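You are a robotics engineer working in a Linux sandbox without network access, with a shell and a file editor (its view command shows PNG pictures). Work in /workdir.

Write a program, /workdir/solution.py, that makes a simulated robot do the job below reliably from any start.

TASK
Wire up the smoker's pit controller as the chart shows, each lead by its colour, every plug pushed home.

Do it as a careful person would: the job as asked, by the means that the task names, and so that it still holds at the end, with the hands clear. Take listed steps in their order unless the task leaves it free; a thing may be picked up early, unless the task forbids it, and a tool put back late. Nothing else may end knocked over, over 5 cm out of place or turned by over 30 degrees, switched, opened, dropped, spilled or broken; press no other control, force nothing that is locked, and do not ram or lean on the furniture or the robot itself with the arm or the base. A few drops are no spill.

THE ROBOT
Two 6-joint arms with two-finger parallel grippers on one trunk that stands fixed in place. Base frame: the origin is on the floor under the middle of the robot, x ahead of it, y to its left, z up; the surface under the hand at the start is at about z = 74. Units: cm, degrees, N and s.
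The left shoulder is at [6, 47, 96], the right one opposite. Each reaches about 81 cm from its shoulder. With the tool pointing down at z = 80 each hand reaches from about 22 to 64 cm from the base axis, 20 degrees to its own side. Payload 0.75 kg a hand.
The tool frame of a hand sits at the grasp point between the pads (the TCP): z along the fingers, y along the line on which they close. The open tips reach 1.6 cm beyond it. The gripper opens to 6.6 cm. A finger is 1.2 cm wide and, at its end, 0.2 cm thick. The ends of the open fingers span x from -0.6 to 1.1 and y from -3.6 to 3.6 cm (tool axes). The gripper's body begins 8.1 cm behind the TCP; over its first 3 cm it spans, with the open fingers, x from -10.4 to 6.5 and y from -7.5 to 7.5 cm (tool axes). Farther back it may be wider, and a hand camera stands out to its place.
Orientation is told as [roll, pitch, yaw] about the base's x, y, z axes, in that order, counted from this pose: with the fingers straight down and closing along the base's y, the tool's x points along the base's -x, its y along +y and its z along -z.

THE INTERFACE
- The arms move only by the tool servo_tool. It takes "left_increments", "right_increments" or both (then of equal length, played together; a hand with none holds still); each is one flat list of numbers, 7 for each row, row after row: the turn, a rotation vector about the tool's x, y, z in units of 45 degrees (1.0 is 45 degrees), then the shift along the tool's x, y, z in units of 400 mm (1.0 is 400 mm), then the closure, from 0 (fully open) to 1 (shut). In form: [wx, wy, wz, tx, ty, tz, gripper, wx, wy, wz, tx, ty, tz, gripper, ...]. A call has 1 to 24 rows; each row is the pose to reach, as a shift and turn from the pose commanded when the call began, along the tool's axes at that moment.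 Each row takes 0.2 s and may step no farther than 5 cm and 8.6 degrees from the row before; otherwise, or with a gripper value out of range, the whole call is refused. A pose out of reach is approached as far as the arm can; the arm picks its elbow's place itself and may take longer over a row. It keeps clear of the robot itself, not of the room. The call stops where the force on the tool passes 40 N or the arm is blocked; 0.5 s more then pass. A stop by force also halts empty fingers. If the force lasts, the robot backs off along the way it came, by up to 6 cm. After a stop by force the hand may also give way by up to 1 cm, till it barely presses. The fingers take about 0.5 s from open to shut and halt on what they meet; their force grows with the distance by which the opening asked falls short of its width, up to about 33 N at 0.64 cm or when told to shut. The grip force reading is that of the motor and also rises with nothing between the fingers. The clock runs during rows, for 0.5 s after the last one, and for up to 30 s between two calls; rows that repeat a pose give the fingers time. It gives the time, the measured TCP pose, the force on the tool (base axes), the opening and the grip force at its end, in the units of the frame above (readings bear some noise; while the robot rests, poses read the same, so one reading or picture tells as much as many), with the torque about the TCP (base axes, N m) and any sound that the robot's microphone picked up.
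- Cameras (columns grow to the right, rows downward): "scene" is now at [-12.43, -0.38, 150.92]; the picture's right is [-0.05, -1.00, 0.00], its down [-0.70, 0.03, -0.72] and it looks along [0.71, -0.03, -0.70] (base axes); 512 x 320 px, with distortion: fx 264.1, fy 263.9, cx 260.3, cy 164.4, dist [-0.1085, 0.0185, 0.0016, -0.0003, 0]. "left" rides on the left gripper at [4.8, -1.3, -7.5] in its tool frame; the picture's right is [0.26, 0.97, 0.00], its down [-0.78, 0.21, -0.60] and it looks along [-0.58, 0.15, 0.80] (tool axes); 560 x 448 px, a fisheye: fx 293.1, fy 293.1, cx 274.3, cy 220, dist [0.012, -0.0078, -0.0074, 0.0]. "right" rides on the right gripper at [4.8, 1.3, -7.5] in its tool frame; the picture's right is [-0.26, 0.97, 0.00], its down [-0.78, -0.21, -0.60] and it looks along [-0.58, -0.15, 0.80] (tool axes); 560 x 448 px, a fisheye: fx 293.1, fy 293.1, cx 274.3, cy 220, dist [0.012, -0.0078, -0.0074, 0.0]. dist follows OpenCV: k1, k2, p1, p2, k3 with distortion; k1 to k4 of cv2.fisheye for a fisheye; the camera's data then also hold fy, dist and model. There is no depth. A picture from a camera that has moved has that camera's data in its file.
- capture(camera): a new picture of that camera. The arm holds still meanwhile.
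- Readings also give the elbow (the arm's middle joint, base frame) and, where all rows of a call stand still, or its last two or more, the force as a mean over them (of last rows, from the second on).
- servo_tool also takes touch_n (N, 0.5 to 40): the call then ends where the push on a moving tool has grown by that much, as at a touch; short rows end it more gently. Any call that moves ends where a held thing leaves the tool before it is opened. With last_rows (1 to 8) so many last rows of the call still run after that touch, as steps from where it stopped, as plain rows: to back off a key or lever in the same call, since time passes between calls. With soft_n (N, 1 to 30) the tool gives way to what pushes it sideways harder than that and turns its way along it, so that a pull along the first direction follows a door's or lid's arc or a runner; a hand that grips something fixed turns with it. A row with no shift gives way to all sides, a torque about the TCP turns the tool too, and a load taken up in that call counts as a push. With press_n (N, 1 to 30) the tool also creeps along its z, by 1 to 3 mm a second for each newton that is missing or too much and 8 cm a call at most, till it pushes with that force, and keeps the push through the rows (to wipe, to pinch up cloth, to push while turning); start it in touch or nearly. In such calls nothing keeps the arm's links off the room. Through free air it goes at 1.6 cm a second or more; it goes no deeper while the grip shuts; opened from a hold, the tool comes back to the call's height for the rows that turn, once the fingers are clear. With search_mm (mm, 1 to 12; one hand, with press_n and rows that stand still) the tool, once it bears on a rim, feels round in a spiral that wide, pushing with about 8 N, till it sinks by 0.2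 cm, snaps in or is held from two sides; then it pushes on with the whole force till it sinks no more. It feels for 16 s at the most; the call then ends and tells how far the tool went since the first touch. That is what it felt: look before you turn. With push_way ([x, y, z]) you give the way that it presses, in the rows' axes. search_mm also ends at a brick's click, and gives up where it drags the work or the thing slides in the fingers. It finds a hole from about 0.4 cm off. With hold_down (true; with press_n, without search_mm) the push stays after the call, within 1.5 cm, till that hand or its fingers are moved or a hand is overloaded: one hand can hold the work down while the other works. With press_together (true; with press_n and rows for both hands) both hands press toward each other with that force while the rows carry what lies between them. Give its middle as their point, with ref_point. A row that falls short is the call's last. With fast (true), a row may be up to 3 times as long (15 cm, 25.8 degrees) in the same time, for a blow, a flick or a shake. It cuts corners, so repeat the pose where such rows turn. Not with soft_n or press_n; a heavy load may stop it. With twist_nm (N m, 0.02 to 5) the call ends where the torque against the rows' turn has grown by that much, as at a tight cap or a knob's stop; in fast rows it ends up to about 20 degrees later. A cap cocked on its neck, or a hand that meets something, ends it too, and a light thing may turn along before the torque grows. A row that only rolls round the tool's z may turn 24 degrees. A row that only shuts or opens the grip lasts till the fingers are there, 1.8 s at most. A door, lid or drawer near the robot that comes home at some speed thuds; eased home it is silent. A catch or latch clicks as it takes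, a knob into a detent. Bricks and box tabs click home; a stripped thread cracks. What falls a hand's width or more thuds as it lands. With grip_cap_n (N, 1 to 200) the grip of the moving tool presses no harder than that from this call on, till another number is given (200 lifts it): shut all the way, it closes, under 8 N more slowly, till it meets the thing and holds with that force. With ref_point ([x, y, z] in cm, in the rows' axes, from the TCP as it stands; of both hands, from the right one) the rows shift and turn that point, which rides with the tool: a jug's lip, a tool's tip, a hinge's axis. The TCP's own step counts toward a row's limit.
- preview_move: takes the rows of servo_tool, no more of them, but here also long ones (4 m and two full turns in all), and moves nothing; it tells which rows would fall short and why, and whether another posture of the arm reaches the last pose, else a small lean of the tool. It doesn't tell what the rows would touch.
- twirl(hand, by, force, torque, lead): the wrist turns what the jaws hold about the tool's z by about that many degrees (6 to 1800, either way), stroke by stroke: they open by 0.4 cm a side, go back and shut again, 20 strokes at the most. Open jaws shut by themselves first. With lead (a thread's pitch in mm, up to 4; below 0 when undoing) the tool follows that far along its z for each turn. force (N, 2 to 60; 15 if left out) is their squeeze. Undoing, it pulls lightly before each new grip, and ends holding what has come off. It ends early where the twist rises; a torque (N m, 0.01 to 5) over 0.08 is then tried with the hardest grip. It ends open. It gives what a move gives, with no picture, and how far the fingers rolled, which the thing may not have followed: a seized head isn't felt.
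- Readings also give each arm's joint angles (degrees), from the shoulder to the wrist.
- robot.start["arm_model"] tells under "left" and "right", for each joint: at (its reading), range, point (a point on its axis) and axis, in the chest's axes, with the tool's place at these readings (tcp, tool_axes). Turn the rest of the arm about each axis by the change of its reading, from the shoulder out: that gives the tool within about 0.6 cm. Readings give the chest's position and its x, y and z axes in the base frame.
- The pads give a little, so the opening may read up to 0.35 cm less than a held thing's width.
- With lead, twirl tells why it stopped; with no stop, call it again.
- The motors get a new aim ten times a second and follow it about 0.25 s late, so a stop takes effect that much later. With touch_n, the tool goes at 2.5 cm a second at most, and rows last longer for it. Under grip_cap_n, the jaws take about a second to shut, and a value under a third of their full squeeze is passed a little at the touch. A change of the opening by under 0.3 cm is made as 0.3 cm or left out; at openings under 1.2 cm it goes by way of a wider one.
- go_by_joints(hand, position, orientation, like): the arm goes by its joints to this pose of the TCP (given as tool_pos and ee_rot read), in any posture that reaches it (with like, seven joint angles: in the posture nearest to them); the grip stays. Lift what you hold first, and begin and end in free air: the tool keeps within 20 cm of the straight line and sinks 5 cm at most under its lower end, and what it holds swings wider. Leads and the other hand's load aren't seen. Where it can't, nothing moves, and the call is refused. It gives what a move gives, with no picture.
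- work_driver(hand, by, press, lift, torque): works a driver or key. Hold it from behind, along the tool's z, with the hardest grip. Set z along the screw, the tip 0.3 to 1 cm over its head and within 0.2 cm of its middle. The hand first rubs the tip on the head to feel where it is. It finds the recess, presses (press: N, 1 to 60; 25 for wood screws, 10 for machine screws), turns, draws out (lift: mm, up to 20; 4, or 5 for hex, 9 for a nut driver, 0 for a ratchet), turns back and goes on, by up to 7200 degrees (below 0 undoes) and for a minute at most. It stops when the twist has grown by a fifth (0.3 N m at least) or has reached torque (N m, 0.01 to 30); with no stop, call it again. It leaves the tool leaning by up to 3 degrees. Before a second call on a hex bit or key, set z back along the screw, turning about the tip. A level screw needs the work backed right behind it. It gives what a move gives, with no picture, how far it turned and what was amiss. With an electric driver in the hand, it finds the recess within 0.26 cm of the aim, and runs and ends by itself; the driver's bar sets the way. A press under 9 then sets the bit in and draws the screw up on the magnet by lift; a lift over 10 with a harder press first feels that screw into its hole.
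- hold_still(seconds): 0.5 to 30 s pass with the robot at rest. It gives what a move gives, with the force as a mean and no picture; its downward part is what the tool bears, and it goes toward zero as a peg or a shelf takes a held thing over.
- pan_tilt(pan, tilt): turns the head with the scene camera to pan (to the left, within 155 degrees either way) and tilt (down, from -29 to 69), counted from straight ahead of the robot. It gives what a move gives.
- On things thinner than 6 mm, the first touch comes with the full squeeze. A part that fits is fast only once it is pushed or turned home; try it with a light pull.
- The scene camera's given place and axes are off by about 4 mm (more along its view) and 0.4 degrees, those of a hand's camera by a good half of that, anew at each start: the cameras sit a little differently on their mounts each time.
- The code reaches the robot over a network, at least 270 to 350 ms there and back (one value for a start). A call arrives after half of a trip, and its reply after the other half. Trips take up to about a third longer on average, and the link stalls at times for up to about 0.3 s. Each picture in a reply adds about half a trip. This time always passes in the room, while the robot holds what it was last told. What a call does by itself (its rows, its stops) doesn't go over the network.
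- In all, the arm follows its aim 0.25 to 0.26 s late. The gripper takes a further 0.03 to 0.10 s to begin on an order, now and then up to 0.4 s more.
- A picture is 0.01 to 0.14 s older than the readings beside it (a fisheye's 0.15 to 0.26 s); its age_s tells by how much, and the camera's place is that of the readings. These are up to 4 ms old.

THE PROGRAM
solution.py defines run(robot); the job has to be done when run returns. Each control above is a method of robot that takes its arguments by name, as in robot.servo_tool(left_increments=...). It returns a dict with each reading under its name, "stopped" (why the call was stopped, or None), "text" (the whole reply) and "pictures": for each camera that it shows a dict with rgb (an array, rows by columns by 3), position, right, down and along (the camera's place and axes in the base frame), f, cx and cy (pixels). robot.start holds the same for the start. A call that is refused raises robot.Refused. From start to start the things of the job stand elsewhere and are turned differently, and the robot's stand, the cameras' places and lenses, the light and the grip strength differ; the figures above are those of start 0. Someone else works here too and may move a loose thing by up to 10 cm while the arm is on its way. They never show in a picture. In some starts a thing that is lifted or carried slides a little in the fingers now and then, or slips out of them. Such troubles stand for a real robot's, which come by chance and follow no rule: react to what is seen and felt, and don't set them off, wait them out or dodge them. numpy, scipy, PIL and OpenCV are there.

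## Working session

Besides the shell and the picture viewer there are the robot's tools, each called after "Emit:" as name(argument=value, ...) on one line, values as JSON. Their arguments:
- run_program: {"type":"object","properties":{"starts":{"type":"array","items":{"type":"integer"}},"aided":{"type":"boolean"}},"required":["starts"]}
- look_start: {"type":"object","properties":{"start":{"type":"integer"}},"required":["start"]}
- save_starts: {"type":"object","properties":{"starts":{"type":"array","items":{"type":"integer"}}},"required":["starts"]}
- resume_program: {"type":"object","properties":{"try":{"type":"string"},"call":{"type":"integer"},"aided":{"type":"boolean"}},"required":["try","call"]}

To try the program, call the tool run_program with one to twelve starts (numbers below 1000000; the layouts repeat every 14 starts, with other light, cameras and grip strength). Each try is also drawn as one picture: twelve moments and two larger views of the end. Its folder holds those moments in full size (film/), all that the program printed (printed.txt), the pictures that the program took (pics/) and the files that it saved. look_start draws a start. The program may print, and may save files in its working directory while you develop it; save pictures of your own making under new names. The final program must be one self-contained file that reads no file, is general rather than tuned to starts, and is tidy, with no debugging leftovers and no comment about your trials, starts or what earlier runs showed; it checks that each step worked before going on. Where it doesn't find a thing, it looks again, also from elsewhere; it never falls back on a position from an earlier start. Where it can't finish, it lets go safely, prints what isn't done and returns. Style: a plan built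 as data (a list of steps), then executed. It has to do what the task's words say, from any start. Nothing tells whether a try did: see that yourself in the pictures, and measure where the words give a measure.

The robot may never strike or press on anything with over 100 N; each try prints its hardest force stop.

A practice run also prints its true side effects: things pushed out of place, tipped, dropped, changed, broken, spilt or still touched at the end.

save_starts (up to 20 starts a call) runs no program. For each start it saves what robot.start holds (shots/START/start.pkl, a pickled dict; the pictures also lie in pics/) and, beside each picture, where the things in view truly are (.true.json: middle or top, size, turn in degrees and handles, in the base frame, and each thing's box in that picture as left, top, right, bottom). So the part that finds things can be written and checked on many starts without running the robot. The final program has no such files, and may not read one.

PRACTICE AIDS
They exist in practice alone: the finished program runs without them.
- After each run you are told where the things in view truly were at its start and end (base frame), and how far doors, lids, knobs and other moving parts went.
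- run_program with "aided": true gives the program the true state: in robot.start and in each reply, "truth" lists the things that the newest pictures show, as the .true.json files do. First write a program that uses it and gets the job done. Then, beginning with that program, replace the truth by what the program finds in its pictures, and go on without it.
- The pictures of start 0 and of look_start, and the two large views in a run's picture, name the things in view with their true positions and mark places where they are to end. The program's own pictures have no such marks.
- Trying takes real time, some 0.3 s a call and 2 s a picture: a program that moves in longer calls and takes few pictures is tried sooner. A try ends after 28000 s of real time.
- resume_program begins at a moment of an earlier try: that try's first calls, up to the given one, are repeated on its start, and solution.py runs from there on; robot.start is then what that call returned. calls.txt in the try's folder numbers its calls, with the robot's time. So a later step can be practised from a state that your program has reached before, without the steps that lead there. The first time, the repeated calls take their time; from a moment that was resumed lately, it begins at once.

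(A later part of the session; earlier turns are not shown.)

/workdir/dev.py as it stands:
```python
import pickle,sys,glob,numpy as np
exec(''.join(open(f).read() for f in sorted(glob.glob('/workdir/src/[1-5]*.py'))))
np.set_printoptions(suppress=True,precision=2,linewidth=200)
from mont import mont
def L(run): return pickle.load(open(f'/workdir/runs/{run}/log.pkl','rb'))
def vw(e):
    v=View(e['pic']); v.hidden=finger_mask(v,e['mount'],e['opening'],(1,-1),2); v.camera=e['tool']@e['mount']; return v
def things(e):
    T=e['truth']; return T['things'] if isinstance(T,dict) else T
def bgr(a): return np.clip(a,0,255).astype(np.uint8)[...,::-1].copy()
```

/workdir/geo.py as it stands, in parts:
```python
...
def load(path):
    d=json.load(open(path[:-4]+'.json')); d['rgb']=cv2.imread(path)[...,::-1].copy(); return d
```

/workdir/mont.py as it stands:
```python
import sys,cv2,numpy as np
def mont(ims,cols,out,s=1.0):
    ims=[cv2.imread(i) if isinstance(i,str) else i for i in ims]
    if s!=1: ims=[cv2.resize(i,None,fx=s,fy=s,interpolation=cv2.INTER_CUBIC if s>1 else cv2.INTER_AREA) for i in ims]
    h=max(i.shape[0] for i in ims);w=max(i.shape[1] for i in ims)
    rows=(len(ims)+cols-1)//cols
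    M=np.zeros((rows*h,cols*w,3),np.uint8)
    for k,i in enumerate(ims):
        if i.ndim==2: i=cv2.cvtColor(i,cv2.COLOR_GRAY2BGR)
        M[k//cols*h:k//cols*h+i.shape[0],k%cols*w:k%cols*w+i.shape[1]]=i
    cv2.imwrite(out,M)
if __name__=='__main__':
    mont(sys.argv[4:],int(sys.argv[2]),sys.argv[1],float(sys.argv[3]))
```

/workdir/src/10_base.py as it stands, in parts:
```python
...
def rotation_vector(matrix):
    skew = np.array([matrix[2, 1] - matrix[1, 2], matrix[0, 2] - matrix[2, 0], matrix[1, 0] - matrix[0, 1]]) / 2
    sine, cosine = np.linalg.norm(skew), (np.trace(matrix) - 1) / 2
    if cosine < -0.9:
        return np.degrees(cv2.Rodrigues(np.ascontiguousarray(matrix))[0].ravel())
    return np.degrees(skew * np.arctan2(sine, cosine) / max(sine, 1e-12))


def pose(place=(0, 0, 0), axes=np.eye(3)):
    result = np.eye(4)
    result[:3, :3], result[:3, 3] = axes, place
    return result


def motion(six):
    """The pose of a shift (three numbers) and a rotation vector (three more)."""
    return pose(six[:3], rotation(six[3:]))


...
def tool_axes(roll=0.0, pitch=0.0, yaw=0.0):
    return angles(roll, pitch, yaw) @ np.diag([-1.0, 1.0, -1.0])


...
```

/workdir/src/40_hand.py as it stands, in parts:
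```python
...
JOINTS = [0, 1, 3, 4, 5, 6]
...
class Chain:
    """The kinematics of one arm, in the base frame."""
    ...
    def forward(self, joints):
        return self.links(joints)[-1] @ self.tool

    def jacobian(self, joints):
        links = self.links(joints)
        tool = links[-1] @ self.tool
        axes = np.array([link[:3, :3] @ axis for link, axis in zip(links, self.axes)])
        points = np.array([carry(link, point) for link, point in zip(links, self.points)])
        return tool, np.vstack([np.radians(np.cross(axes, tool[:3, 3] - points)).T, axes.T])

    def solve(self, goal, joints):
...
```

```bash
cd /workdir && cat > an7.py <<'E'
from dev import *
run,name='011_start2','right'
st=pickle.load(open('shots/2/start.pkl','rb'));ch=Chain(st,name)
C=pickle.load(open(f'runs/{run}/calls.pkl','rb'))
rd=lambda o:pose(o[name+'_tool_pos'],tool_axes(*o[name+'_ee_rot']))
print(st['arm_model'][name]['at'],st['arm_model'][name]['tcp'],st[name+'_joint angles'])
for n,k,kw,o in C:
    if 50<=n<=65 or 123<=n<=133 or 160<=n<=166:
        q=np.array(o[name+'_joint angles'])[JOINTS];T=ch.forward(q);R=rd(o)
        print(n,q,R[:3,3],o[name+'_ee_rot'],'res',(R-T)[:3,3],rotation_vector(R[:3,:3]@T[:3,:3].T),o[name+'_force'],o.get(name+'_mean force'),o[name+'_elbow'])
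E
python3 an7.py
```

```text
[39.17, 1.43, 0.0, 86.9, -0.02, 92.34, 39.08] [34.28, -23.98, 10.74] [39.2, 1.4, 0.0, 86.9, 0.0, 92.3, 39.1]
50 [ 17.2  20.2 121.2 -15.3  22.5  23.3] [ 45.18 -37.    79.63] [-3.0, -17.5, 7.6] res [-0.03 -0.03 -0.01] [-0.04  0.06 -0.05] [-10.8, -2.5, 2.0] [-10.55, -2.73, 2.29] [21.19, -42.3, 122.09]
51 [ 17.   20.4 120.7 -15.   22.8  22.8] [ 45.42 -37.04  79.62] [-3.0, -17.5, 7.6] res [-0.02 -0.01 -0.06] [-0.01  0.03 -0.05] [-10.9, -3.6, 2.6] [-10.8, -2.28, 2.34] [21.39, -42.31, 122.0]
52 [ 16.9  20.9 119.9 -14.7  23.1  22.4] [ 45.81 -36.99  79.66] [-3.0, -17.5, 7.6] res [ 0.03 -0.01  0.03] [-0.01 -0.   -0.05] [-11.6, -2.3, 2.5] [-10.65, -2.99, 2.4] [21.6, -42.3, 121.91]
53 [ 16.4  21.1 119.3 -13.2  23.4  20.6] [ 46.08 -37.06  79.69] [-2.6, -17.4, 7.6] res [ 0.03  0.03 -0.  ] [ 0.01 -0.02  0.06] [-11.0, -2.0, 2.2] [-10.69, -2.51, 2.26] [21.7, -42.42, 121.8]
54 [ 16.7  21.7 118.7 -14.8  23.4  21.7] [ 46.35 -36.98  79.58] [-3.3, -17.6, 8.2] res [-0.01  0.02  0.03] [ 0.02 -0.01 -0.03] [-10.1, -3.7, 2.7] [-10.08, -3.96, 2.64] [21.9, -42.19, 121.7]
55 [ 16.3  21.8 118.  -13.   24.3  20.4] [ 46.53 -37.05  79.68] [-2.7, -17.1, 7.3] res [0.01 0.02 0.02] [ 0.04  0.01 -0.07] [-12.6, -4.1, 1.4] [-12.12, -2.29, 2.43] [21.99, -42.29, 121.61]
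56 [ 16.2  22.6 117.3 -13.   24.4  19.8] [ 46.76 -37.12  79.41] [-3.0, -16.9, 7.9] res [-0.02 -0.04  0.03] [-0.03 -0.03 -0.02] [-11.7, -2.6, 3.5] [-12.72, -2.7, 2.13] [22.32, -42.31, 121.41]
57 [ 16.3  22.6 117.3 -14.   24.4  20.9] [ 46.84 -37.13  79.41] [-3.3, -17.1, 7.9] res [0.02 0.   0.01] [ 0.01 -0.07  0.08] [-10.1, -0.9, -2.4] [-10.59, -0.57, -2.4] [22.29, -42.2, 121.39]
58 [ 16.2  22.7 117.2 -14.5  23.7  21.3] [ 47.13 -37.11  79.44] [-3.2, -17.8, 7.8] res [ 0.01  0.03 -0.  ] [ 0.07 -0.04 -0.  ] [-15.1, -2.0, -3.9] [-13.81, -1.75, -4.51] [22.39, -42.2, 121.39]
59 [ 16.1  22.7 117.1 -13.5  23.6  20.4] [ 47.16 -37.1   79.43] [-2.8, -17.7, 7.6] res [-0.01 -0.05 -0.04] [ 0.02  0.11 -0.09] [-25.6, -2.7, 2.0] [-25.09, -2.16, 1.61] [22.4, -42.29, 121.4]
60 [ 16.   22.8 117.  -13.5  23.6  20.5] [ 47.22 -37.1   79.45] [-2.8, -17.8, 7.6] res [-0.01  0.01  0.01] [0.   0.01 0.11] [-31.6, -2.6, -1.5] [-32.3, -3.2, -1.44] [22.4, -42.29, 121.4]
61 [ 16.   22.8 116.9 -13.4  23.6  20.5] [ 47.26 -37.1   79.44] [-2.8, -17.8, 7.5] res [-0.04 -0.02 -0.05] [-0.08  0.09  0.08] [-32.3, -0.9, 4.0] [-32.14, -2.08, 4.4] [22.51, -42.31, 121.28]
62 [ 16.   22.9 116.8 -13.5  23.4  20.3] [ 47.38 -37.07  79.49] [-2.8, -18.1, 7.6] res [-0.02 -0.02  0.01] [-0.01 -0.02 -0.11] [-32.5, -2.6, -2.6] [-32.6, -2.74, -2.45] [22.51, -42.31, 121.28]
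63 [ 16.   23.1 116.4 -14.6  23.2  21.4] [ 47.77 -37.12  79.56] [-3.1, -18.7, 7.6] res [ 0.02 -0.04  0.01] [-0.02 -0.07 -0.04] [-10.8, -3.8, 17.0] [-12.88, -3.62, 16.09] [22.6, -42.3, 121.29]
64 [ 15.8  23.1 116.2 -13.5  23.5  19.9] [ 47.75 -37.11  79.57] [-2.9, -18.3, 7.9] res [-0.02 -0.01 -0.02] [-0.02  0.07 -0.01] [-4.9, 0.0, 0.2] [-5.32, -0.14, 1.91] [22.6, -42.3, 121.29]
65 [ 15.9  23.1 116.2 -13.9  23.6  20.5] [ 47.75 -37.11  79.58] [-3.0, -18.4, 7.8] res [-0.   -0.01 -0.  ] [ 0.01 -0.06  0.04] [1.0, 2.0, 5.1] [1.02, 1.38, 4.29] [22.6, -42.3, 121.29]
124 [ 48.7  35.6  95.4 -38.9  36.4  71.4] [ 45.24 -13.56  79.77] [-4.7, -28.5, 7.6] res [-0.04  0.01  0.02] [-0.01 -0.04 -0.12] [-9.4, -9.9, 2.4] [-8.75, -9.95, 3.03] [20.7, -30.21, 116.88]
125 [ 48.4  36.2  94.5 -39.1  37.   71.9] [ 45.71 -13.64  79.72] [-4.8, -28.7, 6.9] res [-0.01  0.04  0.06] [ 0.08 -0.05  0.02] [-8.8, -9.6, 2.0] [-8.9, -9.98, 3.28] [20.89, -30.21, 116.68]
126 [ 47.8  36.3  94.2 -38.2  36.1  70.6] [ 46.11 -13.65  79.71] [-4.0, -28.6, 6.8] res [ 0.02 -0.02  0.04] [ 0.02 -0.07 -0.08] [-6.5, -6.1, 3.7] [-7.58, -6.98, 3.67] [21.2, -30.31, 116.69]
127 [ 47.8  36.7  93.5 -38.9  37.1  70.8] [ 46.36 -13.79  79.62] [-5.1, -28.7, 7.2] res [-0.   -0.04 -0.08] [-0.04  0.08 -0.01] [-8.1, -9.2, 3.9] [-7.62, -9.14, 3.01] [21.3, -30.19, 116.47]
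128 [ 47.6  37.   92.9 -37.6  37.2  69.9] [ 46.47 -13.63  79.64] [-4.5, -28.3, 6.7] res [0.03 0.01 0.04] [ 0.06 -0.04  0.07] [-8.9, -9.3, 3.3] [-9.02, -9.42, 3.84] [21.41, -30.21, 116.41]
129 [ 47.4  37.2  92.4 -37.7  37.   69.2] [ 46.71 -13.53  79.65] [-4.6, -28.5, 7.2] res [-0.06 -0.   -0.04] [-0.    0.05 -0.04] [-11.1, -12.0, 3.1] [-11.36, -10.26, 4.05] [21.5, -30.2, 116.29]
130 [ 47.5  37.3  92.4 -37.7  37.1  69.4] [ 46.71 -13.52  79.61] [-4.6, -28.5, 7.1] res [ 0.03 -0.01  0.02] [ 0.06 -0.04 -0.02] [-13.2, -8.9, 4.3] [-12.11, -8.26, 4.67] [21.5, -30.11, 116.3]
131 [ 47.5  37.4  92.2 -37.5  37.4  69.3] [ 46.71 -13.51  79.62] [-4.7, -28.4, 7.0] res [0.02 0.02 0.05] [ 0.08 -0.07  0.01] [-9.1, -2.7, 3.3] [-10.95, -5.81, 2.64] [21.5, -30.11, 116.2]
132 [ 47.4  37.4  92.1 -37.2  37.4  69. ] [ 46.71 -13.48  79.61] [-4.6, -28.3, 7.0] res [-0.03  0.06  0.02] [ 0.07 -0.07  0.09] [-18.6, -8.9, -0.5] [-19.62, -9.1, 0.63] [21.5, -30.11, 116.2]
133 [ 47.3  38.2  92.1 -37.8  37.4  69.5] [ 46.73 -13.77  78.95] [-5.4, -28.0, 7.2] res [-0.02  0.04  0.02] [-0.   -0.05  0.06] [-0.7, -0.4, 3.9] [-1.76, -0.36, 4.54] [21.71, -29.9, 115.88]
160 [  2.  -20.1 130.1  -0.4  71.2  -3.8] [ 29.04 -46.3   95.98] [-0.3, 1.2, 5.9] res [-0.01  0.01 -0.02] [-0.    0.02  0.01] [6.2, -0.5, -0.6] [6.52, 0.06, -0.86] [1.3, -47.18, 126.2]
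162 [  2.  -20.1 130.1  -0.4  71.2  -3.8] [ 29.02 -46.32  95.99] [-0.3, 1.2, 5.9] res [-0.03 -0.01 -0.01] [-0.    0.02  0.01] [5.2, -0.2, -1.9] [6.19, 0.29, -1.29] [1.3, -47.18, 126.2]
164 [  2.  -20.2 130.1  -0.4  71.2  -3.8] [ 29.01 -46.32  95.99] [-0.3, 1.2, 5.9] res [-0.04 -0.01 -0.05] [-0.01  0.12  0.01] [4.7, -0.4, -0.7] [5.2, 0.37, -0.94] [1.3, -47.18, 126.2]
165 [  2.  -20.2 130.2  -0.4  71.2  -3.8] [ 29.   -46.32  96.  ] [-0.3, 1.2, 5.9] res [-0.   -0.    0.01] [-0.    0.02  0.01] [4.3, -0.1, -0.7] [4.93, -0.17, -1.13] [1.19, -47.19, 126.18]
166 [  2.  -20.2 130.2  -0.4  71.2  -3.8] [ 29.   -46.32  96.01] [-0.3, 1.2, 5.9] res [-0.   -0.    0.02] [-0.    0.02  0.01] [5.4, 0.9, -1.1] [4.72, -0.13, -1.13] [1.19, -47.19, 126.18]
```

```bash
cd /workdir && cat > an8.py <<'E'
from dev import *
def hist(run,name):
    st=pickle.load(open('shots/%d/start.pkl'%(int(run.split('start')[1])%14),'rb'));ch=Chain(st,name)
    C=pickle.load(open(f'runs/{run}/calls.pkl','rb'))
    rd=lambda o:pose(o[name+'_tool_pos'],tool_axes(*o[name+'_ee_rot']))
    cmd=rd(st);D=[]
    for n,k,kw,o in C:
        if k!='servo_tool' or name+'_increments' not in kw: continue
        r=np.array(kw[name+'_increments']).reshape(-1,7)
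        cmd=cmd@motion(np.r_[r[-1,3:6]*40,r[-1,:3]*45])
        q=ch.solve(rd(o),np.array(o[name+'_joint angles'])[JOINTS])
        if o['stopped']: cmd=rd(o)
        qc=ch.solve(cmd,q)
        D.append(dict(n=n,q=q,qc=qc,F=np.array(o.get(name+'_mean force',o[name+'_force'])),T=np.array(o[name+'_torque']),stop=o['stopped'],rows=len(r),J=ch.jacobian(q)[1],dp=(cmd-rd(o))[:3,3],dr=rotation_vector(cmd[:3,:3]@rd(o)[:3,:3].T)))
    return D
if __name__=='__main__':
    for d in hist('011_start2','right'):
        if d['n']<=66 or 123<=d['n']<=133: print(d['n'],d['rows'],'qc',d['qc'],'e',d['qc']-d['q'],'F',d['F'].round(0),'dp',d['dp'],'dr',d['dr'].round(1))
E
python3 an8.py
```

```text
2 11 qc [  2.38 -19.93 129.53  -0.22  69.67   2.46] e [-0.23 -1.08  0.51 -0.44 -0.19  0.07] F [11.  1.  2.] dp [-0.19 -0.25  0.2 ] dr [-0.4 -0.8 -0.1]
20 10 qc [ 17.7   10.38 113.08   7.39  81.02  15.1 ] e [-0.08  0.77 -0.46 -0.14  0.1   0.14] F [-10.  -3.  -1.] dp [ 0.19 -0.03 -0.23] dr [-0.3  0.4 -0.1]
22 13 qc [52.23 18.07 82.03 -0.18 80.09 52.28] e [-0.14  0.28 -0.31  0.11 -0.07  0.1 ] F [ -8. -11.  -3.] dp [ 0.16  0.09 -0.06] dr [ 0.1  0.  -0.3]
24 12 qc [ 58.59  23.42 108.83 -41.86  46.59  91.89] e [ 0.08  0.68  0.32  0.07 -0.04 -0.03] F [1. 3. 5.] dp [-0.24 -0.24 -0.66] dr [-0.8  0.6  0.1]
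26 10 qc [ 45.65  12.42 120.94 -21.53  32.05  41.89] e [-0.04 -1.43  0.49  0.4  -0.17 -0.21] F [ 8.  9. -5.] dp [-0.05  0.03  0.75] dr [ 0.9 -0.5 -0.1]
28 8 qc [ 36.45   3.38 136.04 -39.4   25.31  64.38] e [ 0.07 -0.82  0.32 -0.54  0.1   0.78] F [ 9.  7. -4.] dp [-0.01 -0.06  0.37] dr [ 0.3 -0.6 -0.3]
30 12 qc [ 23.74 -12.95 118.41  -1.59  75.19  18.67] e [ 0.2  -0.94 -0.44 -0.28  0.1   0.34] F [ 0.  1. -7.] dp [0.14 0.06 0.68] dr [ 0.3 -1.3 -0.1]
32 12 qc [52.8  13.37 87.79 -1.48 80.59 47.17] e [ 0.06  0.42 -0.45  0.37  0.07  0.14] F [ -8. -11.  -4.] dp [-0.01  0.26 -0.08] dr [ 0.2  0.3 -0.2]
34 7 qc [57.54 25.2  70.58 -0.93 86.37 52.09] e [ 0.07  0.36 -0.37  0.58  0.16  0.23] F [ -8. -13.  -4.] dp [-0.16  0.22 -0.11] dr [ 0.2  0.6 -0.2]
36 13 qc [ 54.01  39.81  84.29 -17.96  46.26  48.11] e [-0.    0.4   0.8   0.07 -0.73  0.26] F [2. 3. 4.] dp [-0.27 -0.26 -0.74] dr [-0.2  0.4 -0.1]
38 7 qc [ 53.58  41.43  86.11 -18.02  41.41  43.81] e [ 0.07  0.32  0.93 -0.01 -0.55  0.18] F [2. 3. 4.] dp [-0.4  -0.35 -0.73] dr [-0.5  0.5  0. ]
40 7 qc [ 53.83  43.5   85.46 -19.    40.05  45.74] e [ 0.36  0.54  0.13 -0.11 -0.01  0.5 ] F [-0. -1.  4.] dp [-0.39 -0.01 -0.56] dr [-0.4  0.4 -0. ]
41 7 qc [ 53.96  44.37  85.12 -19.2   40.    46.06] e [ 0.16  0.64 -0.21  0.48 -0.1  -0.15] F [-4. -6.  4.] dp [-0.24  0.09 -0.51] dr [-0.1  0.5  0. ]
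42 3 qc [ 53.68  44.47  84.77 -18.38  39.91  45.22] e [ 0.04  0.59 -0.26  0.26 -0.26 -0.18] F [ -9. -12.   5.] dp [-0.07  0.1  -0.42] dr [0.  0.2 0.1]
43 3 qc [ 53.61  43.68  84.71 -19.07  39.75  45.59] e [-0.01 -0.32  0.01  0.23 -0.66 -0.17] F [-7. -9.  1.] dp [0.11 0.31 0.31] dr [ 0.9 -0.3  0.2]
44 4 qc [ 53.61  43.68  84.71 -19.07  39.75  45.59] e [ 0.03 -0.28  0.03  0.22 -0.59 -0.22] F [-4. -4.  1.] dp [0.06 0.29 0.26] dr [ 0.8 -0.3  0.3]
45 7 qc [ 53.58  38.25  84.54 -17.19  44.8   43.22] e [-0.02 -2.13 -0.1   0.47 -0.23 -0.17] F [ 2.  3. -7.] dp [0.34 0.65 2.  ] dr [ 2.2 -1.1 -0.1]
46 17 qc [ 17.48  18.7  124.5  -14.74  21.26  24.24] e [-0.25  0.56 -0.35 -0.38 -0.18  0.09] F [-9. -3.  3.] dp [ 0.22 -0.14 -0.21] dr [-0.2 -0.  -0. ]
48 7 qc [ 17.17  19.7  122.32 -16.4   22.31  24.21] e [-0.14  0.66 -0.41 -1.03 -0.1   0.76] F [-10.  -2.   4.] dp [ 0.23 -0.16 -0.25] dr [-0.4 -0.  -0. ]
50 3 qc [ 16.97  20.71 121.05 -15.97  22.39  23.8 ] e [-0.21  0.51 -0.18 -0.64 -0.17  0.45] F [-11.  -3.   2.] dp [ 0.11 -0.19 -0.26] dr [-0.3  0.  -0.1]
51 3 qc [ 16.71  21.05 120.32 -15.35  22.76  22.84] e [-0.29  0.57 -0.4  -0.28  0.02 -0.08] F [-11.  -2.   2.] dp [ 0.19 -0.2  -0.23] dr [-0.2  0.1 -0. ]
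52 3 qc [ 16.49  21.47 119.43 -14.71  23.21  21.9 ] e [-0.41  0.57 -0.39 -0.    0.02 -0.53] F [-11.  -3.   2.] dp [ 0.19 -0.25 -0.24] dr [-0.2  0.2  0.1]
53 3 qc [ 16.24  21.82 118.77 -14.17  23.49  21.05] e [-0.19  0.68 -0.47 -0.99  0.09  0.51] F [-11.  -3.   2.] dp [ 0.21 -0.23 -0.28] dr [-0.6  0.1  0.1]
54 3 qc [ 16.64  22.24 118.13 -15.17  23.8   21.95] e [-0.09  0.59 -0.58 -0.38  0.37  0.19] F [-10.  -4.   3.] dp [ 0.18 -0.1  -0.2 ] dr [-0.3  0.3 -0. ]
55 3 qc [ 16.03  22.45 117.45 -13.87  24.31  20.92] e [-0.29  0.65 -0.5  -0.92 -0.04  0.47] F [-12.  -2.   2.] dp [ 0.29 -0.26 -0.23] dr [-0.5 -0.1 -0. ]
56 3 qc [ 16.03  22.81 116.97 -14.7   23.72  21.29] e [-0.14  0.3  -0.4  -1.63 -0.69  1.46] F [-13.  -3.   2.] dp [ 0.53 -0.13  0.06] dr [-0.2 -1.  -0.2]
57 5 qc [ 15.9   22.17 116.68 -14.84  23.39  21.31] e [-0.39 -0.41 -0.63 -0.84 -0.93  0.49] F [-11.  -1.  -2.] dp [ 0.94 -0.07  0.69] dr [ 0.3 -2.  -0.1]
58 5 qc [ 15.76  22.12 116.17 -15.01  22.7   21.31] e [-0.45 -0.59 -1.03 -0.61 -0.93  0.06] F [-14.  -2.  -5.] dp [1.26 0.   1.01] dr [ 0.5 -2.5  0.1]
59 5 qc [ 15.46  22.44 115.7  -15.19  22.08  21.29] e [-0.56 -0.33 -1.38 -1.84 -1.57  1.01] F [-25.  -2.   2.] dp [ 1.71 -0.07  1.07] dr [ 0.3 -3.4  0.1]
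60 5 qc [ 15.26  21.94 115.38 -15.34  21.65  21.29] e [-0.74 -0.84 -1.65 -1.93 -1.94  0.98] F [-32.  -3.  -1.] dp [ 2.16 -0.08  1.64] dr [ 0.6 -4.5  0.1]
61 5 qc [ 15.13  22.36 115.2  -15.4   21.44  21.29] e [-0.87 -0.48 -1.72 -1.95 -2.2   0.83] F [-32.  -2.   4.] dp [ 2.22 -0.15  1.44] dr [ 0.6 -4.4  0.2]
62 5 qc [ 15.14  21.27 114.79 -15.52  20.81  21.3 ] e [-0.86 -1.57 -2.08 -1.9  -2.58  0.78] F [-33.  -3.  -2.] dp [2.83 0.07 2.52] dr [ 1.2 -6.1  0.3]
63 5 qc [ 15.78  25.03 116.26 -15.01  23.03  21.34] e [-0.18  1.95 -0.18 -0.27 -0.1  -0.18] F [-13.  -4.  16.] dp [-0.36 -0.27 -1.36] dr [-0.7  1.6  0.2]
64 5 qc [ 15.61  22.75 116.36 -15.04  23.48  21.32] e [-0.19 -0.36  0.15 -1.56 -0.07  1.45] F [-5. -0.  2.] dp [ 0.14 -0.32  0.24] dr [-0.4 -0.6 -0.4]
65 5 qc [ 15.76  23.53 116.67 -14.89  23.78  21.31] e [-0.11  0.45  0.4  -0.96  0.29  0.83] F [1. 1. 4.] dp [-0.41 -0.36 -0.52] dr [-0.7  0.9 -0.2]
66 14 qc [ 17.96  17.93 125.62 -17.81  21.26  26.37] e [ 0.11 -1.56  0.58 -1.   -0.08  1.08] F [ 6.  1. -8.] dp [ 0.09 -0.01  0.84] dr [ 0.1 -1.2 -0.1]
124 3 qc [ 48.63  36.09  94.88 -38.72  36.57  71.56] e [-0.15  0.52 -0.54  0.27  0.07 -0.08] F [ -9. -10.   3.] dp [ 0.17  0.04 -0.22] dr [ 0.1  0.2 -0.3]
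125 3 qc [ 48.19  36.61  94.15 -38.75  36.7   71.72] e [-0.26  0.48 -0.36  0.37 -0.27 -0.23] F [ -9. -10.   3.] dp [ 0.17  0.01 -0.27] dr [ 0.2  0.2 -0.2]
126 3 qc [ 47.8   36.86  93.75 -38.32  36.02  70.86] e [ 0.01  0.61 -0.46 -0.02 -0.1   0.12] F [-8. -7.  4.] dp [ 0.09  0.13 -0.31] dr [ 0.   0.1 -0. ]
127 3 qc [ 47.78  37.27  93.08 -38.66  37.17  70.62] e [ 0.02  0.5  -0.43  0.19  0.1  -0.11] F [-8. -9.  3.] dp [ 0.04  0.09 -0.25] dr [-0.1  0.2 -0. ]
128 3 qc [ 47.55  37.41  92.61 -37.71  36.59  69.89] e [-0.02  0.46 -0.29 -0.13 -0.54  0.08] F [-9. -9.  4.] dp [ 0.11  0.2  -0.24] dr [ 0.3 -0.1  0.2]
129 3 qc [ 47.3   37.66  92.26 -38.25  36.49  69.6 ] e [-0.15  0.47 -0.22 -0.56 -0.52  0.29] F [-11. -10.   4.] dp [ 0.23  0.05 -0.24] dr [ 0.1 -0.3  0.2]
130 3 qc [ 46.95  37.88  91.84 -37.94  37.02  69.3 ] e [-0.52  0.6  -0.58 -0.2  -0.02 -0.15] F [-12.  -8.   5.] dp [ 0.48 -0.23 -0.23] dr [-0.2 -0.1 -0.3]
131 5 qc [ 46.8   37.57  91.78 -38.04  37.02  69.3 ] e [-0.7   0.22 -0.44 -0.49 -0.31 -0.07] F [-11.  -6.   3.] dp [ 0.66 -0.26  0.08] dr [ 0.1 -0.5 -0.2]
132 5 qc [ 46.38  36.58  91.26 -38.66  36.46  69.3 ] e [-1.09 -0.79 -0.9  -1.36 -0.83  0.18] F [-20.  -9.   1.] dp [ 1.48 -0.01  1.37] dr [ 1.3 -2.1 -0. ]
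133 5 qc [ 47.21  38.85  92.14 -37.56  37.42  69.3 ] e [-0.15  0.66  0.04  0.31  0.01 -0.24] F [-2. -0.  5.] dp [-0.12 -0.27 -0.65] dr [-0.5  0.7 -0.1]
```

```bash
cd /workdir && cat > an9.py <<'E'
from an8 import *
D=sum((hist(r,n) for r in('011_start2','011_start7') for n in('left','right')),[])
E=np.array([d['qc']-d['q'] for d in D]);print(len(D),'e pct',np.percentile(E,[1,50,99],axis=0))
print([(d['n'],(d['qc']-d['q']).round(1)) for d in D if np.abs(d['qc']-d['q']).max()>5][:10])
D=[d for d in D if np.abs(d['qc']-d['q']).max()<5 and not d['stop']]
for mode in('full','pos','arm',.05,.1,.2):
    X=[];Y=[]
    for d in D:
        J=np.vstack([np.degrees(d['J'][:3])/100,d['J'][3:]]);e=d['qc']-d['q']
        if mode=='full':A=np.linalg.inv(J.T)[:3]
        elif mode=='pos':A=np.linalg.pinv(J[:3].T)
        elif mode=='arm':A=np.c_[np.linalg.inv(J[:3,:3].T),np.zeros((3,3))]
        else:A=(np.linalg.inv(J@J.T+mode**2*np.eye(6))@J)[:3]
        X.append(np.c_[-A*e,-A[:,1:3],np.eye(3)[:,2]]);Y.append(d['F'])
    X=np.vstack(X);Y=np.hstack(Y);k=np.linalg.lstsq(X,Y,rcond=None)[0];print(mode,k,'res',np.std(Y-X@k).round(2),np.median(np.abs(Y-X@k)).round(2),np.std(Y).round(2))
# stiffness directly: tau(F only) against e, in pushes
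P=[d for d in D if d['rows']==5]
for j in range(5):
    x=np.array([(d['qc']-d['q'])[j] for d in P]);y=np.array([-(np.degrees(d['J'][:3,j])/100)@d['F'] for d in P]);y2=np.array([-d['J'][3:,j]@d['T'] for d in P])
    print(j,np.polyfit(x,y,1),np.polyfit(y,x,1),np.corrcoef(x,y)[0,1].round(3),np.polyfit(x,y+y2,1),np.corrcoef(x,y+y2)[0,1].round(3))
E
python3 an9.py; tail -12 runs/011_start2/dbg.txt | cut -c1-200;  tail -8 runs/011_start7/dbg.txt | cut -c1-200
```

```text
678 e pct [[-3.07 -2.14 -1.72 -3.7  -1.58 -1.03]
 [-0.11  0.35 -0.26 -0.25 -0.04  0.09]
 [ 0.73  1.69  1.78  1.04  0.72  2.74]]
[]
full [ 2.29  1.59  1.13 -0.22 -1.75  0.03  0.13 -0.85  2.  ] res 4.91 2.8 8.26
pos [    1.83     2.14     2.96     4.33     3.46 -2125.46     1.45    -0.73    -3.34] res 4.37 2.7 8.26
arm [ 2.12  1.47  1.49  0.    0.    0.   -0.16 -1.63 -0.41] res 5.39 2.9 8.26
0.05 [ 2.4   1.7   1.39 -0.45 -1.64  0.05 -0.84 -1.51  4.02] res 4.9 2.79 8.26
0.1 [ 2.75  1.93  2.13 -0.94 -1.27 -0.04 -2.52 -2.86  6.73] res 4.93 2.86 8.26
0.2 [ 3.81  2.69  4.51 -1.86 -0.31 -0.59 -4.89 -5.72  8.05] res 5.15 2.94 8.26
0 [2.38 0.1 ] [ 0.39 -0.13] 0.958 [2.38 0.13] 0.964
1 [ 2.97 -0.8 ] [0.22 0.11] 0.816 [ 3.16 -0.93] 0.816
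2 [ 3.5  -2.58] [0.15 0.15] 0.716 [ 3.74 -2.63] 0.732
3 [ 0.38 -0.43] [ 0.56 -0.86] 0.462 [ 0.41 -0.45] 0.463
4 [ 2.1  -0.87] [0.29 0.11] 0.782 [ 2.43 -0.88] 0.834
   -> survey view cpu 0.3
   -> locate [-12.45   3.93  -3.85] [ 0.  0. 36.] cpu 0.5
#406 t=740 hover(right, yellow, [-12.45   3.93  -3.85] [ 0.  0. 36.], [-0.62  0.    1.32] [180.  34. 180.])
  #410 look right n=73/103 plates=60 surprise=3.5  jump [-0.01  0.17 -0.05 -0.18 -0.    0.08]
     fit yellow [ 0.04 -0.08  0.01 -0.14  0.35  2.59] 40/80 [-12.62   4.87  -3.84] [ -0.1   0.3 -33.4] ([36.4, -0.8, 75.3], -13.0, 63, 'mine', [37.5, 0.1, 74.4])
   -> hover [-12.62   4.87  -3.85] [  0.    0.  -33.4] cpu 0.4
#410 t=750 hover(left, yellow, [-12.62   4.87  -3.85] [  0.    0.  -33.4], [-0.62  0.    1.32] [180.  34. 180.])
  #414 look left n=107/126 plates=91 surprise=1.6  jump [-0.05 -0.    0.03  0.21 -0.2   0.09]
     fit yellow [ 0.25 -0.04 -0.03 -0.06 -0.06  0.18] 36/80 [-12.5    3.74  -3.88] [-0.1 -0.1 24.2] ([36.4, -0.8, 75.3], -13.0, 63, 'mine', [36.5, -1.2, 74.2])
   -> hover [-12.5    3.74  -3.85] [ 0.   0.  24.2] cpu 0.5
#414 t=763 hover(right, yellow, [-12.5    3.74  -3.85] [ 0.   0.  24.2], [-0.62  0.    1.32] [180.  34. 180.])
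END t=763 calls=414 cpu=25
   #426 ['heard: thud']
#429 t=868 hover(left, green, [-14.   -11.5   -3.85] [  0.   0. -30.], [-0.87  0.    1.26] [180.  42. 180.])
  #433 look left n=68/99 plates=52 surprise=0.6  jump [-0.12  0.01  0.06  0.06 -0.1   0.16]
     fit green [ 0.25 -0.08 -0.1   0.09  2.28  3.08] 84/89 [-15.05  -9.06  -3.95] [ 0.1  2.3 39.1] ([39.0, -8.9, 74.8], 34.0, 82, 'mine', [38.6, -9.2, 74.0])
   -> hover [-15.05  -9.06  -3.85] [ 0.   0.  39.1] cpu 0.4
   -> free_spot [-18.5    0.5   -3.85] [ 0.  0. 30.] cpu 0.5
#433 t=880 hover(right, green, [-15.05  -9.06  -3.85] [ 0.   0.  39.1], [-0.36  0.    1.34] [180.  26. 180.])
END t=880 calls=433 cpu=30
```

```bash
cd /workdir && cat > an10.py <<'E'
from an8 import *
D=sum((hist(r,n) for r in('011_start2','011_start7') for n in('left','right')),[])
D=[d for d in D if not d['stop']]
for nm,S in(('all',D),('push',[d for d in D if d['rows']==5]),('step',[d for d in D if d['rows']==3]),('long',[d for d in D if d['rows']>6])):
  for key,rows in(('dp',slice(0,3)),('dr',slice(3,6))):
    X=[];Y=[]
    for d in S:
        J=np.vstack([np.degrees(d['J'][:3])/100,d['J'][3:]]);tau=-J.T@np.r_[d['F'],d['T']]
        X.append(np.c_[(d['J'][rows]*tau)[:,:5],d['J'][rows][:,[1,2,4]]]);Y.append(d[key])
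    X=np.vstack(X);Y=np.hstack(Y);k=np.linalg.lstsq(X,Y,rcond=None)[0];print(nm,key,len(S),'K',1/k[:5],'bias',k[5:],'res',np.std((Y-X@k).reshape(-1,3),0).round(2),np.std(Y.reshape(-1,3),0).round(2))
for d in hist('011_start7','right'):
    if 92<=d['n']<=98 or 108<=d['n']<=115 or 160<=d['n']<=171:
        J=np.vstack([np.degrees(d['J'][:3])/100,d['J'][3:]]);tau=-J.T@np.r_[d['F'],d['T']]
        print(d['n'],'q',d['q'][:5],'e',(d['qc']-d['q'])[:5],'tau',tau[:5].round(1),'F',d['F'].round(0),d['T'],'dp',d['dp'])
E
python3 an10.py; grep "#\(9[3-8]\|1[01][0-9]\|16[0-9]\|17[01]\) bear" runs/011_start7/dbg.txt
```

```text
all dp 667 K [  3.53   2.78 -15.68   0.58   8.14] bias [ 0.52 -0.77  0.85] res [0.35 0.3  0.56] [0.73 0.52 0.88]
all dr 667 K [ 3.89  2.19 23.95  2.06 -4.6 ] bias [-0.1  -0.1   0.06] res [0.49 0.59 0.34] [0.74 1.07 0.5 ]
push dp 150 K [ 2.39  3.73  8.67  2.96 68.62] bias [ 0.49 -0.77  0.92] res [0.24 0.36 0.47] [1.08 0.95 1.14]
push dr 150 K [ 2.75  2.88 10.76  1.36 13.37] bias [-0.16 -0.16  0.35] res [0.47 0.53 0.46] [0.88 1.61 0.96]
step dp 211 K [-65.69   3.89 -14.41   1.99   7.17] bias [ 0.72 -0.8   0.82] res [0.22 0.21 0.36] [0.21 0.27 0.44]
step dr 211 K [ 10.75   3.67 -84.11   7.27  -7.93] bias [0.   0.   0.04] res [0.45 0.39 0.2 ] [0.59 0.43 0.21]
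long dp 238 K [-7.33  1.64 -3.54  0.66  1.43] bias [-0.14  0.1  -0.18] res [0.29 0.28 0.35] [0.23 0.28 0.83]
long dr 238 K [  4.46   1.96 -16.56  -4.66  -5.56] bias [-0.07 -0.07  0.02] res [0.47 0.4  0.2 ] [0.78 0.64 0.21]
92 q [ 48.79  46.83  73.55 -35.01  43.56] e [-0.27  0.63 -0.6  -0.27  0.28] tau [ 1.1 -0.8 -3.9 -0.5 -2.3] F [-10. -11.   2.] [ 0.29 -0.08  0.14] dp [ 0.32 -0.21 -0.29]
93 q [ 48.36  47.18  72.79 -34.28  43.77] e [-0.2   0.5  -0.43 -0.46  0.33] tau [ 0.9 -0.9 -4.  -0.4 -2.4] F [-11. -12.   2.] [ 0.19 -0.16  0.19] dp [ 0.26 -0.23 -0.23]
94 q [ 48.22  47.52  71.99 -34.14  44.37] e [-0.19  0.33 -0.07 -0.55 -0.05] tau [ 1.2 -1.  -4.  -0.5 -2.4] F [-10. -12.   2.] [ 0.29 -0.06  0.12] dp [ 0.21 -0.22 -0.23]
95 q [ 48.13  47.55  71.94 -33.91  44.3 ] e [-0.31  0.45 -0.3  -0.55 -0.64] tau [ 0.1  0.4 -2.3 -0.2 -2. ] F [-8. -7.  4.] [-0.37  0.06 -0.12] dp [ 0.41 -0.06 -0.19]
96 q [ 48.08  47.52  71.94 -33.6   44.18] e [-0.7  -0.72 -0.71 -1.45 -1.04] tau [-1.9 -1.  -2.6 -1.  -1.6] F [-9. -2.  1.] [-0.39  0.39 -0.45] dp [1.25 0.08 1.41]
97 q [ 47.89  47.55  71.91 -33.68  43.79] e [-0.62 -2.08 -1.3  -2.   -1.65] tau [-1.4 -6.6 -8.7 -2.  -4.1] F [-18. -11.  -5.] [-0.46  0.52 -0.42] dp [1.78 0.76 3.32]
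98 q [ 47.52  47.74  71.54 -33.86  43.37] e [0. 0. 0. 0. 0.] tau [-2.9 -2.4 -8.6 -1.8 -4.6] F [-28. -18.   4.] [ 0.16 -0.3   0.13] dp [0. 0. 0.]
108 q [ 48.89  46.5   74.25 -37.28  42.91] e [-0.08  0.77 -0.32 -0.16  0.01] tau [ 0.9 -0.7 -3.9 -0.5 -2.3] F [-10. -11.   2.] [ 0.25 -0.14  0.18] dp [ 0.06 -0.1  -0.58]
109 q [ 48.72  46.72  73.88 -37.32  42.92] e [-0.09  0.72 -0.38 -0.07  0.35] tau [ 1.1 -0.5 -3.5 -0.5 -2.1] F [ -9. -11.   2.] [ 0.3  -0.05  0.14] dp [ 0.05 -0.18 -0.54]
110 q [ 48.67  46.93  73.49 -37.28  43.18] e [-0.25  0.78 -0.66  0.22  0.39] tau [ 0.6 -1.  -4.4 -0.6 -2.6] F [-12. -12.   2.] [ 0.17 -0.18  0.14] dp [ 0.19 -0.2  -0.47]
111 q [ 48.41  47.07  73.32 -36.71  43.31] e [-0.72  0.54 -0.51 -0.66  0.33] tau [-0.8 -1.9 -4.8 -0.9 -2.3] F [-14. -10.   1.] [ 0.22 -0.11  0.24] dp [ 0.67 -0.63 -0.19]
112 q [ 48.38  47.18  73.21 -36.85  43.31] e [-1.76  0.44 -0.52 -1.01  0.25] tau [-4.9 -0.6 -1.4 -1.3 -0.1] F [-9.  3.  1.] [-0.11  0.38 -0.06] dp [ 1.44 -1.45 -0.04]
113 q [ 48.15  47.21  73.12 -36.97  42.81] e [-1.77 -1.08 -1.25 -1.78 -0.4 ] tau [-4.4 -6.2 -7.1 -2.3 -2.3] F [-17.  -5.  -6.] [-0.15  0.42 -0.05] dp [ 2.2  -0.74  2.11]
114 q [ 47.87  47.34  72.89 -37.06  42.31] e [-2.75  0.42 -1.32 -2.08 -0.22] tau [-7.2 -1.3 -5.4 -2.4 -2.4] F [-24.  -4.   4.] [-0.35  0.5  -0.27] dp [ 2.63 -1.9   0.61]
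115 q [ 47.86  47.41  72.66 -37.01  42.52] e [0. 0. 0. 0. 0.] tau [-0.1  0.4 -1.2 -0.2 -0.7] F [-5. -4.  2.] [ 0.32 -0.23  0.11] dp [0. 0. 0.]
160 q [ 49.81  46.42  75.84 -42.78  42.57] e [-0.14  0.7   0.04 -0.28 -0.68] tau [ 0.8 -0.2 -3.2 -0.6 -2.3] F [-9. -9.  3.] [-0.11  0.09 -0.16] dp [ 0.04 -0.06 -0.67]
161 q [ 49.61  46.44  75.88 -43.9   42.14] e [-0.12  0.91 -0.35  0.2  -0.35] tau [ 0.3  1.1 -0.6 -0.1 -1. ] F [-4. -3.  4.] [-0.21  0.11 -0.23] dp [ 0.03 -0.01 -0.75]
162 q [ 49.32  46.75  75.45 -42.62  42.25] e [-0.05  1.1  -0.9   0.14  0.41] tau [ 1.2 -0.5 -3.6 -0.5 -2.2] F [-10. -11.   3.] [ 0.23 -0.14  0.17] dp [ 0.11 -0.03 -0.65]
163 q [ 49.38  47.03  74.84 -42.17  42.88] e [-0.82  0.61 -0.41 -0.68 -0.25] tau [-2.2  0.5 -1.3 -0.8 -0.8] F [-8. -2.  3.] [-0.13  0.16 -0.22] dp [ 0.72 -0.56 -0.3 ]
164 q [ 49.37  47.05  74.82 -42.24  42.74] e [-1.35 -0.78 -1.01 -1.44 -0.83] tau [-3.5 -4.  -6.6 -2.2 -2.5] F [-19.  -8.  -1.] [-0.1   0.35 -0.21] dp [ 1.72 -0.3   1.62]
165 q [ 49.06  47.06  74.78 -42.52  41.76] e [-1.52 -0.09 -1.1  -1.31  0.03] tau [-4.5 -2.5 -4.8 -1.8 -1.7] F [-17.  -4.   0.] [-0.23  0.34 -0.1 ] dp [ 1.67 -0.84  0.91]
166 q [ 48.75  47.3   74.37 -42.72  41.45] e [-2.49 -0.01 -1.07 -1.79 -0.07] tau [-5.5 -4.1 -7.5 -2.4 -2.7] F [-24.  -8.  -0.] [-0.17  0.25  0.  ] dp [ 2.37 -1.68  0.89]
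167 q [ 48.68  47.45  74.16 -42.8   41.45] e [-3.5   0.05 -1.14 -2.22 -0.33] tau [-8.5 -3.4 -6.4 -2.9 -1.7] F [-26.  -3.   0.] [-0.17  0.5  -0.16] dp [ 3.12 -2.46  0.93]
168 q [ 48.52  47.49  74.18 -43.25  40.92] e [-3.82 -0.64 -1.7  -2.47 -0.55] tau [-10.1  -4.9  -7.3  -3.2  -1.5] F [-28.  -1.  -3.] [-0.18  0.39 -0.1 ] dp [ 3.71 -2.36  2.05]
169 q [ 48.55  47.88  74.07 -44.22  40.81] e [-1.18  2.84 -0.26  0.43  0.61] tau [-4.1  7.9  4.5  0.4  0.9] F [-5.  5. 13.] [-0.16  0.02 -0.14] dp [ 0.18 -1.68 -2.86]
170 q [ 48.62  47.92  73.98 -44.19  40.97] e [ 0.26 -0.96 -0.94  0.22 -0.1 ] tau [ 0.4 -3.4 -1.9 -0.5 -0.3] F [ 0. -0. -6.] [-0.06  0.14 -0.07] dp [0.3  0.83 1.53]
171 q [ 48.55  47.89  73.98 -43.97  40.87] e [ 0.32  1.25 -0.75  0.3  -0.05] tau [ 1.4  1.  -2.1 -0.  -2.1] F [-7. -9.  5.] [-0.21 -0.05 -0.12] dp [-0.23  0.33 -0.9 ]
     #96 bear [-16.1  -11.25   2.4 ] -> [-8.1 -0.2  2. ] tip [ 0.17 -0.01 -0.04] 
     #97 bear [-22.1  -11.25   2.4 ] -> [-16.4  -9.5  -6.2] tip [ 0.37 -0.03 -0.  ] 
     #98 bear [-27.1  -11.25   2.4 ] -> [-6.9 -5.4  1.9] tip [ 0.81 -0.08  0.09] 
     #111 bear [-15.35 -10.43   2.52] -> [-13.8 -11.1   1.2] tip [ 0.29 -0.16 -0.02] 
     #112 bear [-21.35 -10.43   2.52] -> [-8.7  2.8  1.7] tip [ 0.36 -0.18 -0.04] 
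     #113 bear [-26.35 -10.43   2.52] -> [-17.3  -6.6  -6.1] tip [ 0.62 -0.17  0.04] 
     #114 bear [-31.35 -10.43   2.52] -> [-22.8  -2.2   4.2] tip [ 0.94 -0.14  0.09] 
     #115 bear [-35.35 -10.43   2.52] -> [-5.2 -4.4  1.8] tip [ 0.99 -0.13  0.14] 
     #116 bear [0. 0. 2.] -> [3.8 5.6 3.1] tip [ 0.98 -0.14  0.14] 
     #117 bear [0. 0. 2.] -> [-0.9 -4.1  0.2] tip [ 0.97 -0.13  0.13] 
     #163 bear [-14.95 -10.55   2.67] -> [-7.2 -2.5  3.2] tip [ 0.2  -0.32 -0.2 ] 
     #164 bear [-20.95 -10.55   2.67] -> [-20.2  -8.8  -1. ] tip [ 0.23 -0.29 -0.2 ] 
     #165 bear [-25.95 -10.55   2.67] -> [-16.   -6.3  -1.9] tip [ 0.59 -0.13 -0.08] 
     #166 bear [-30.95 -10.55   2.67] -> [-23.8  -8.2  -0.5] tip [ 0.97 -0.15 -0.03] 
     #167 bear [-34.95 -10.55   2.67] -> [-24.3  -1.6   0.4] tip [ 1.09 -0.16 -0.04] 
     #168 bear [-38.95 -10.55   2.67] -> [-31.8  -7.9  -3.6] tip [ 1.31 -0.14  0.01] 
     #169 bear [0. 0. 2.] -> [-2.5  7.7 13.7] tip [ 1.44 -0.16 -0.19] snap
     #170 bear [0. 0. 2.] -> [ 2.1  1.7 -6. ] tip [ 1.41 -0.14 -0.18] 
     #171 bear [0. 0. 2.] -> [-8.3 -8.6  6.1] tip [ 1.42 -0.14 -0.18] 
```

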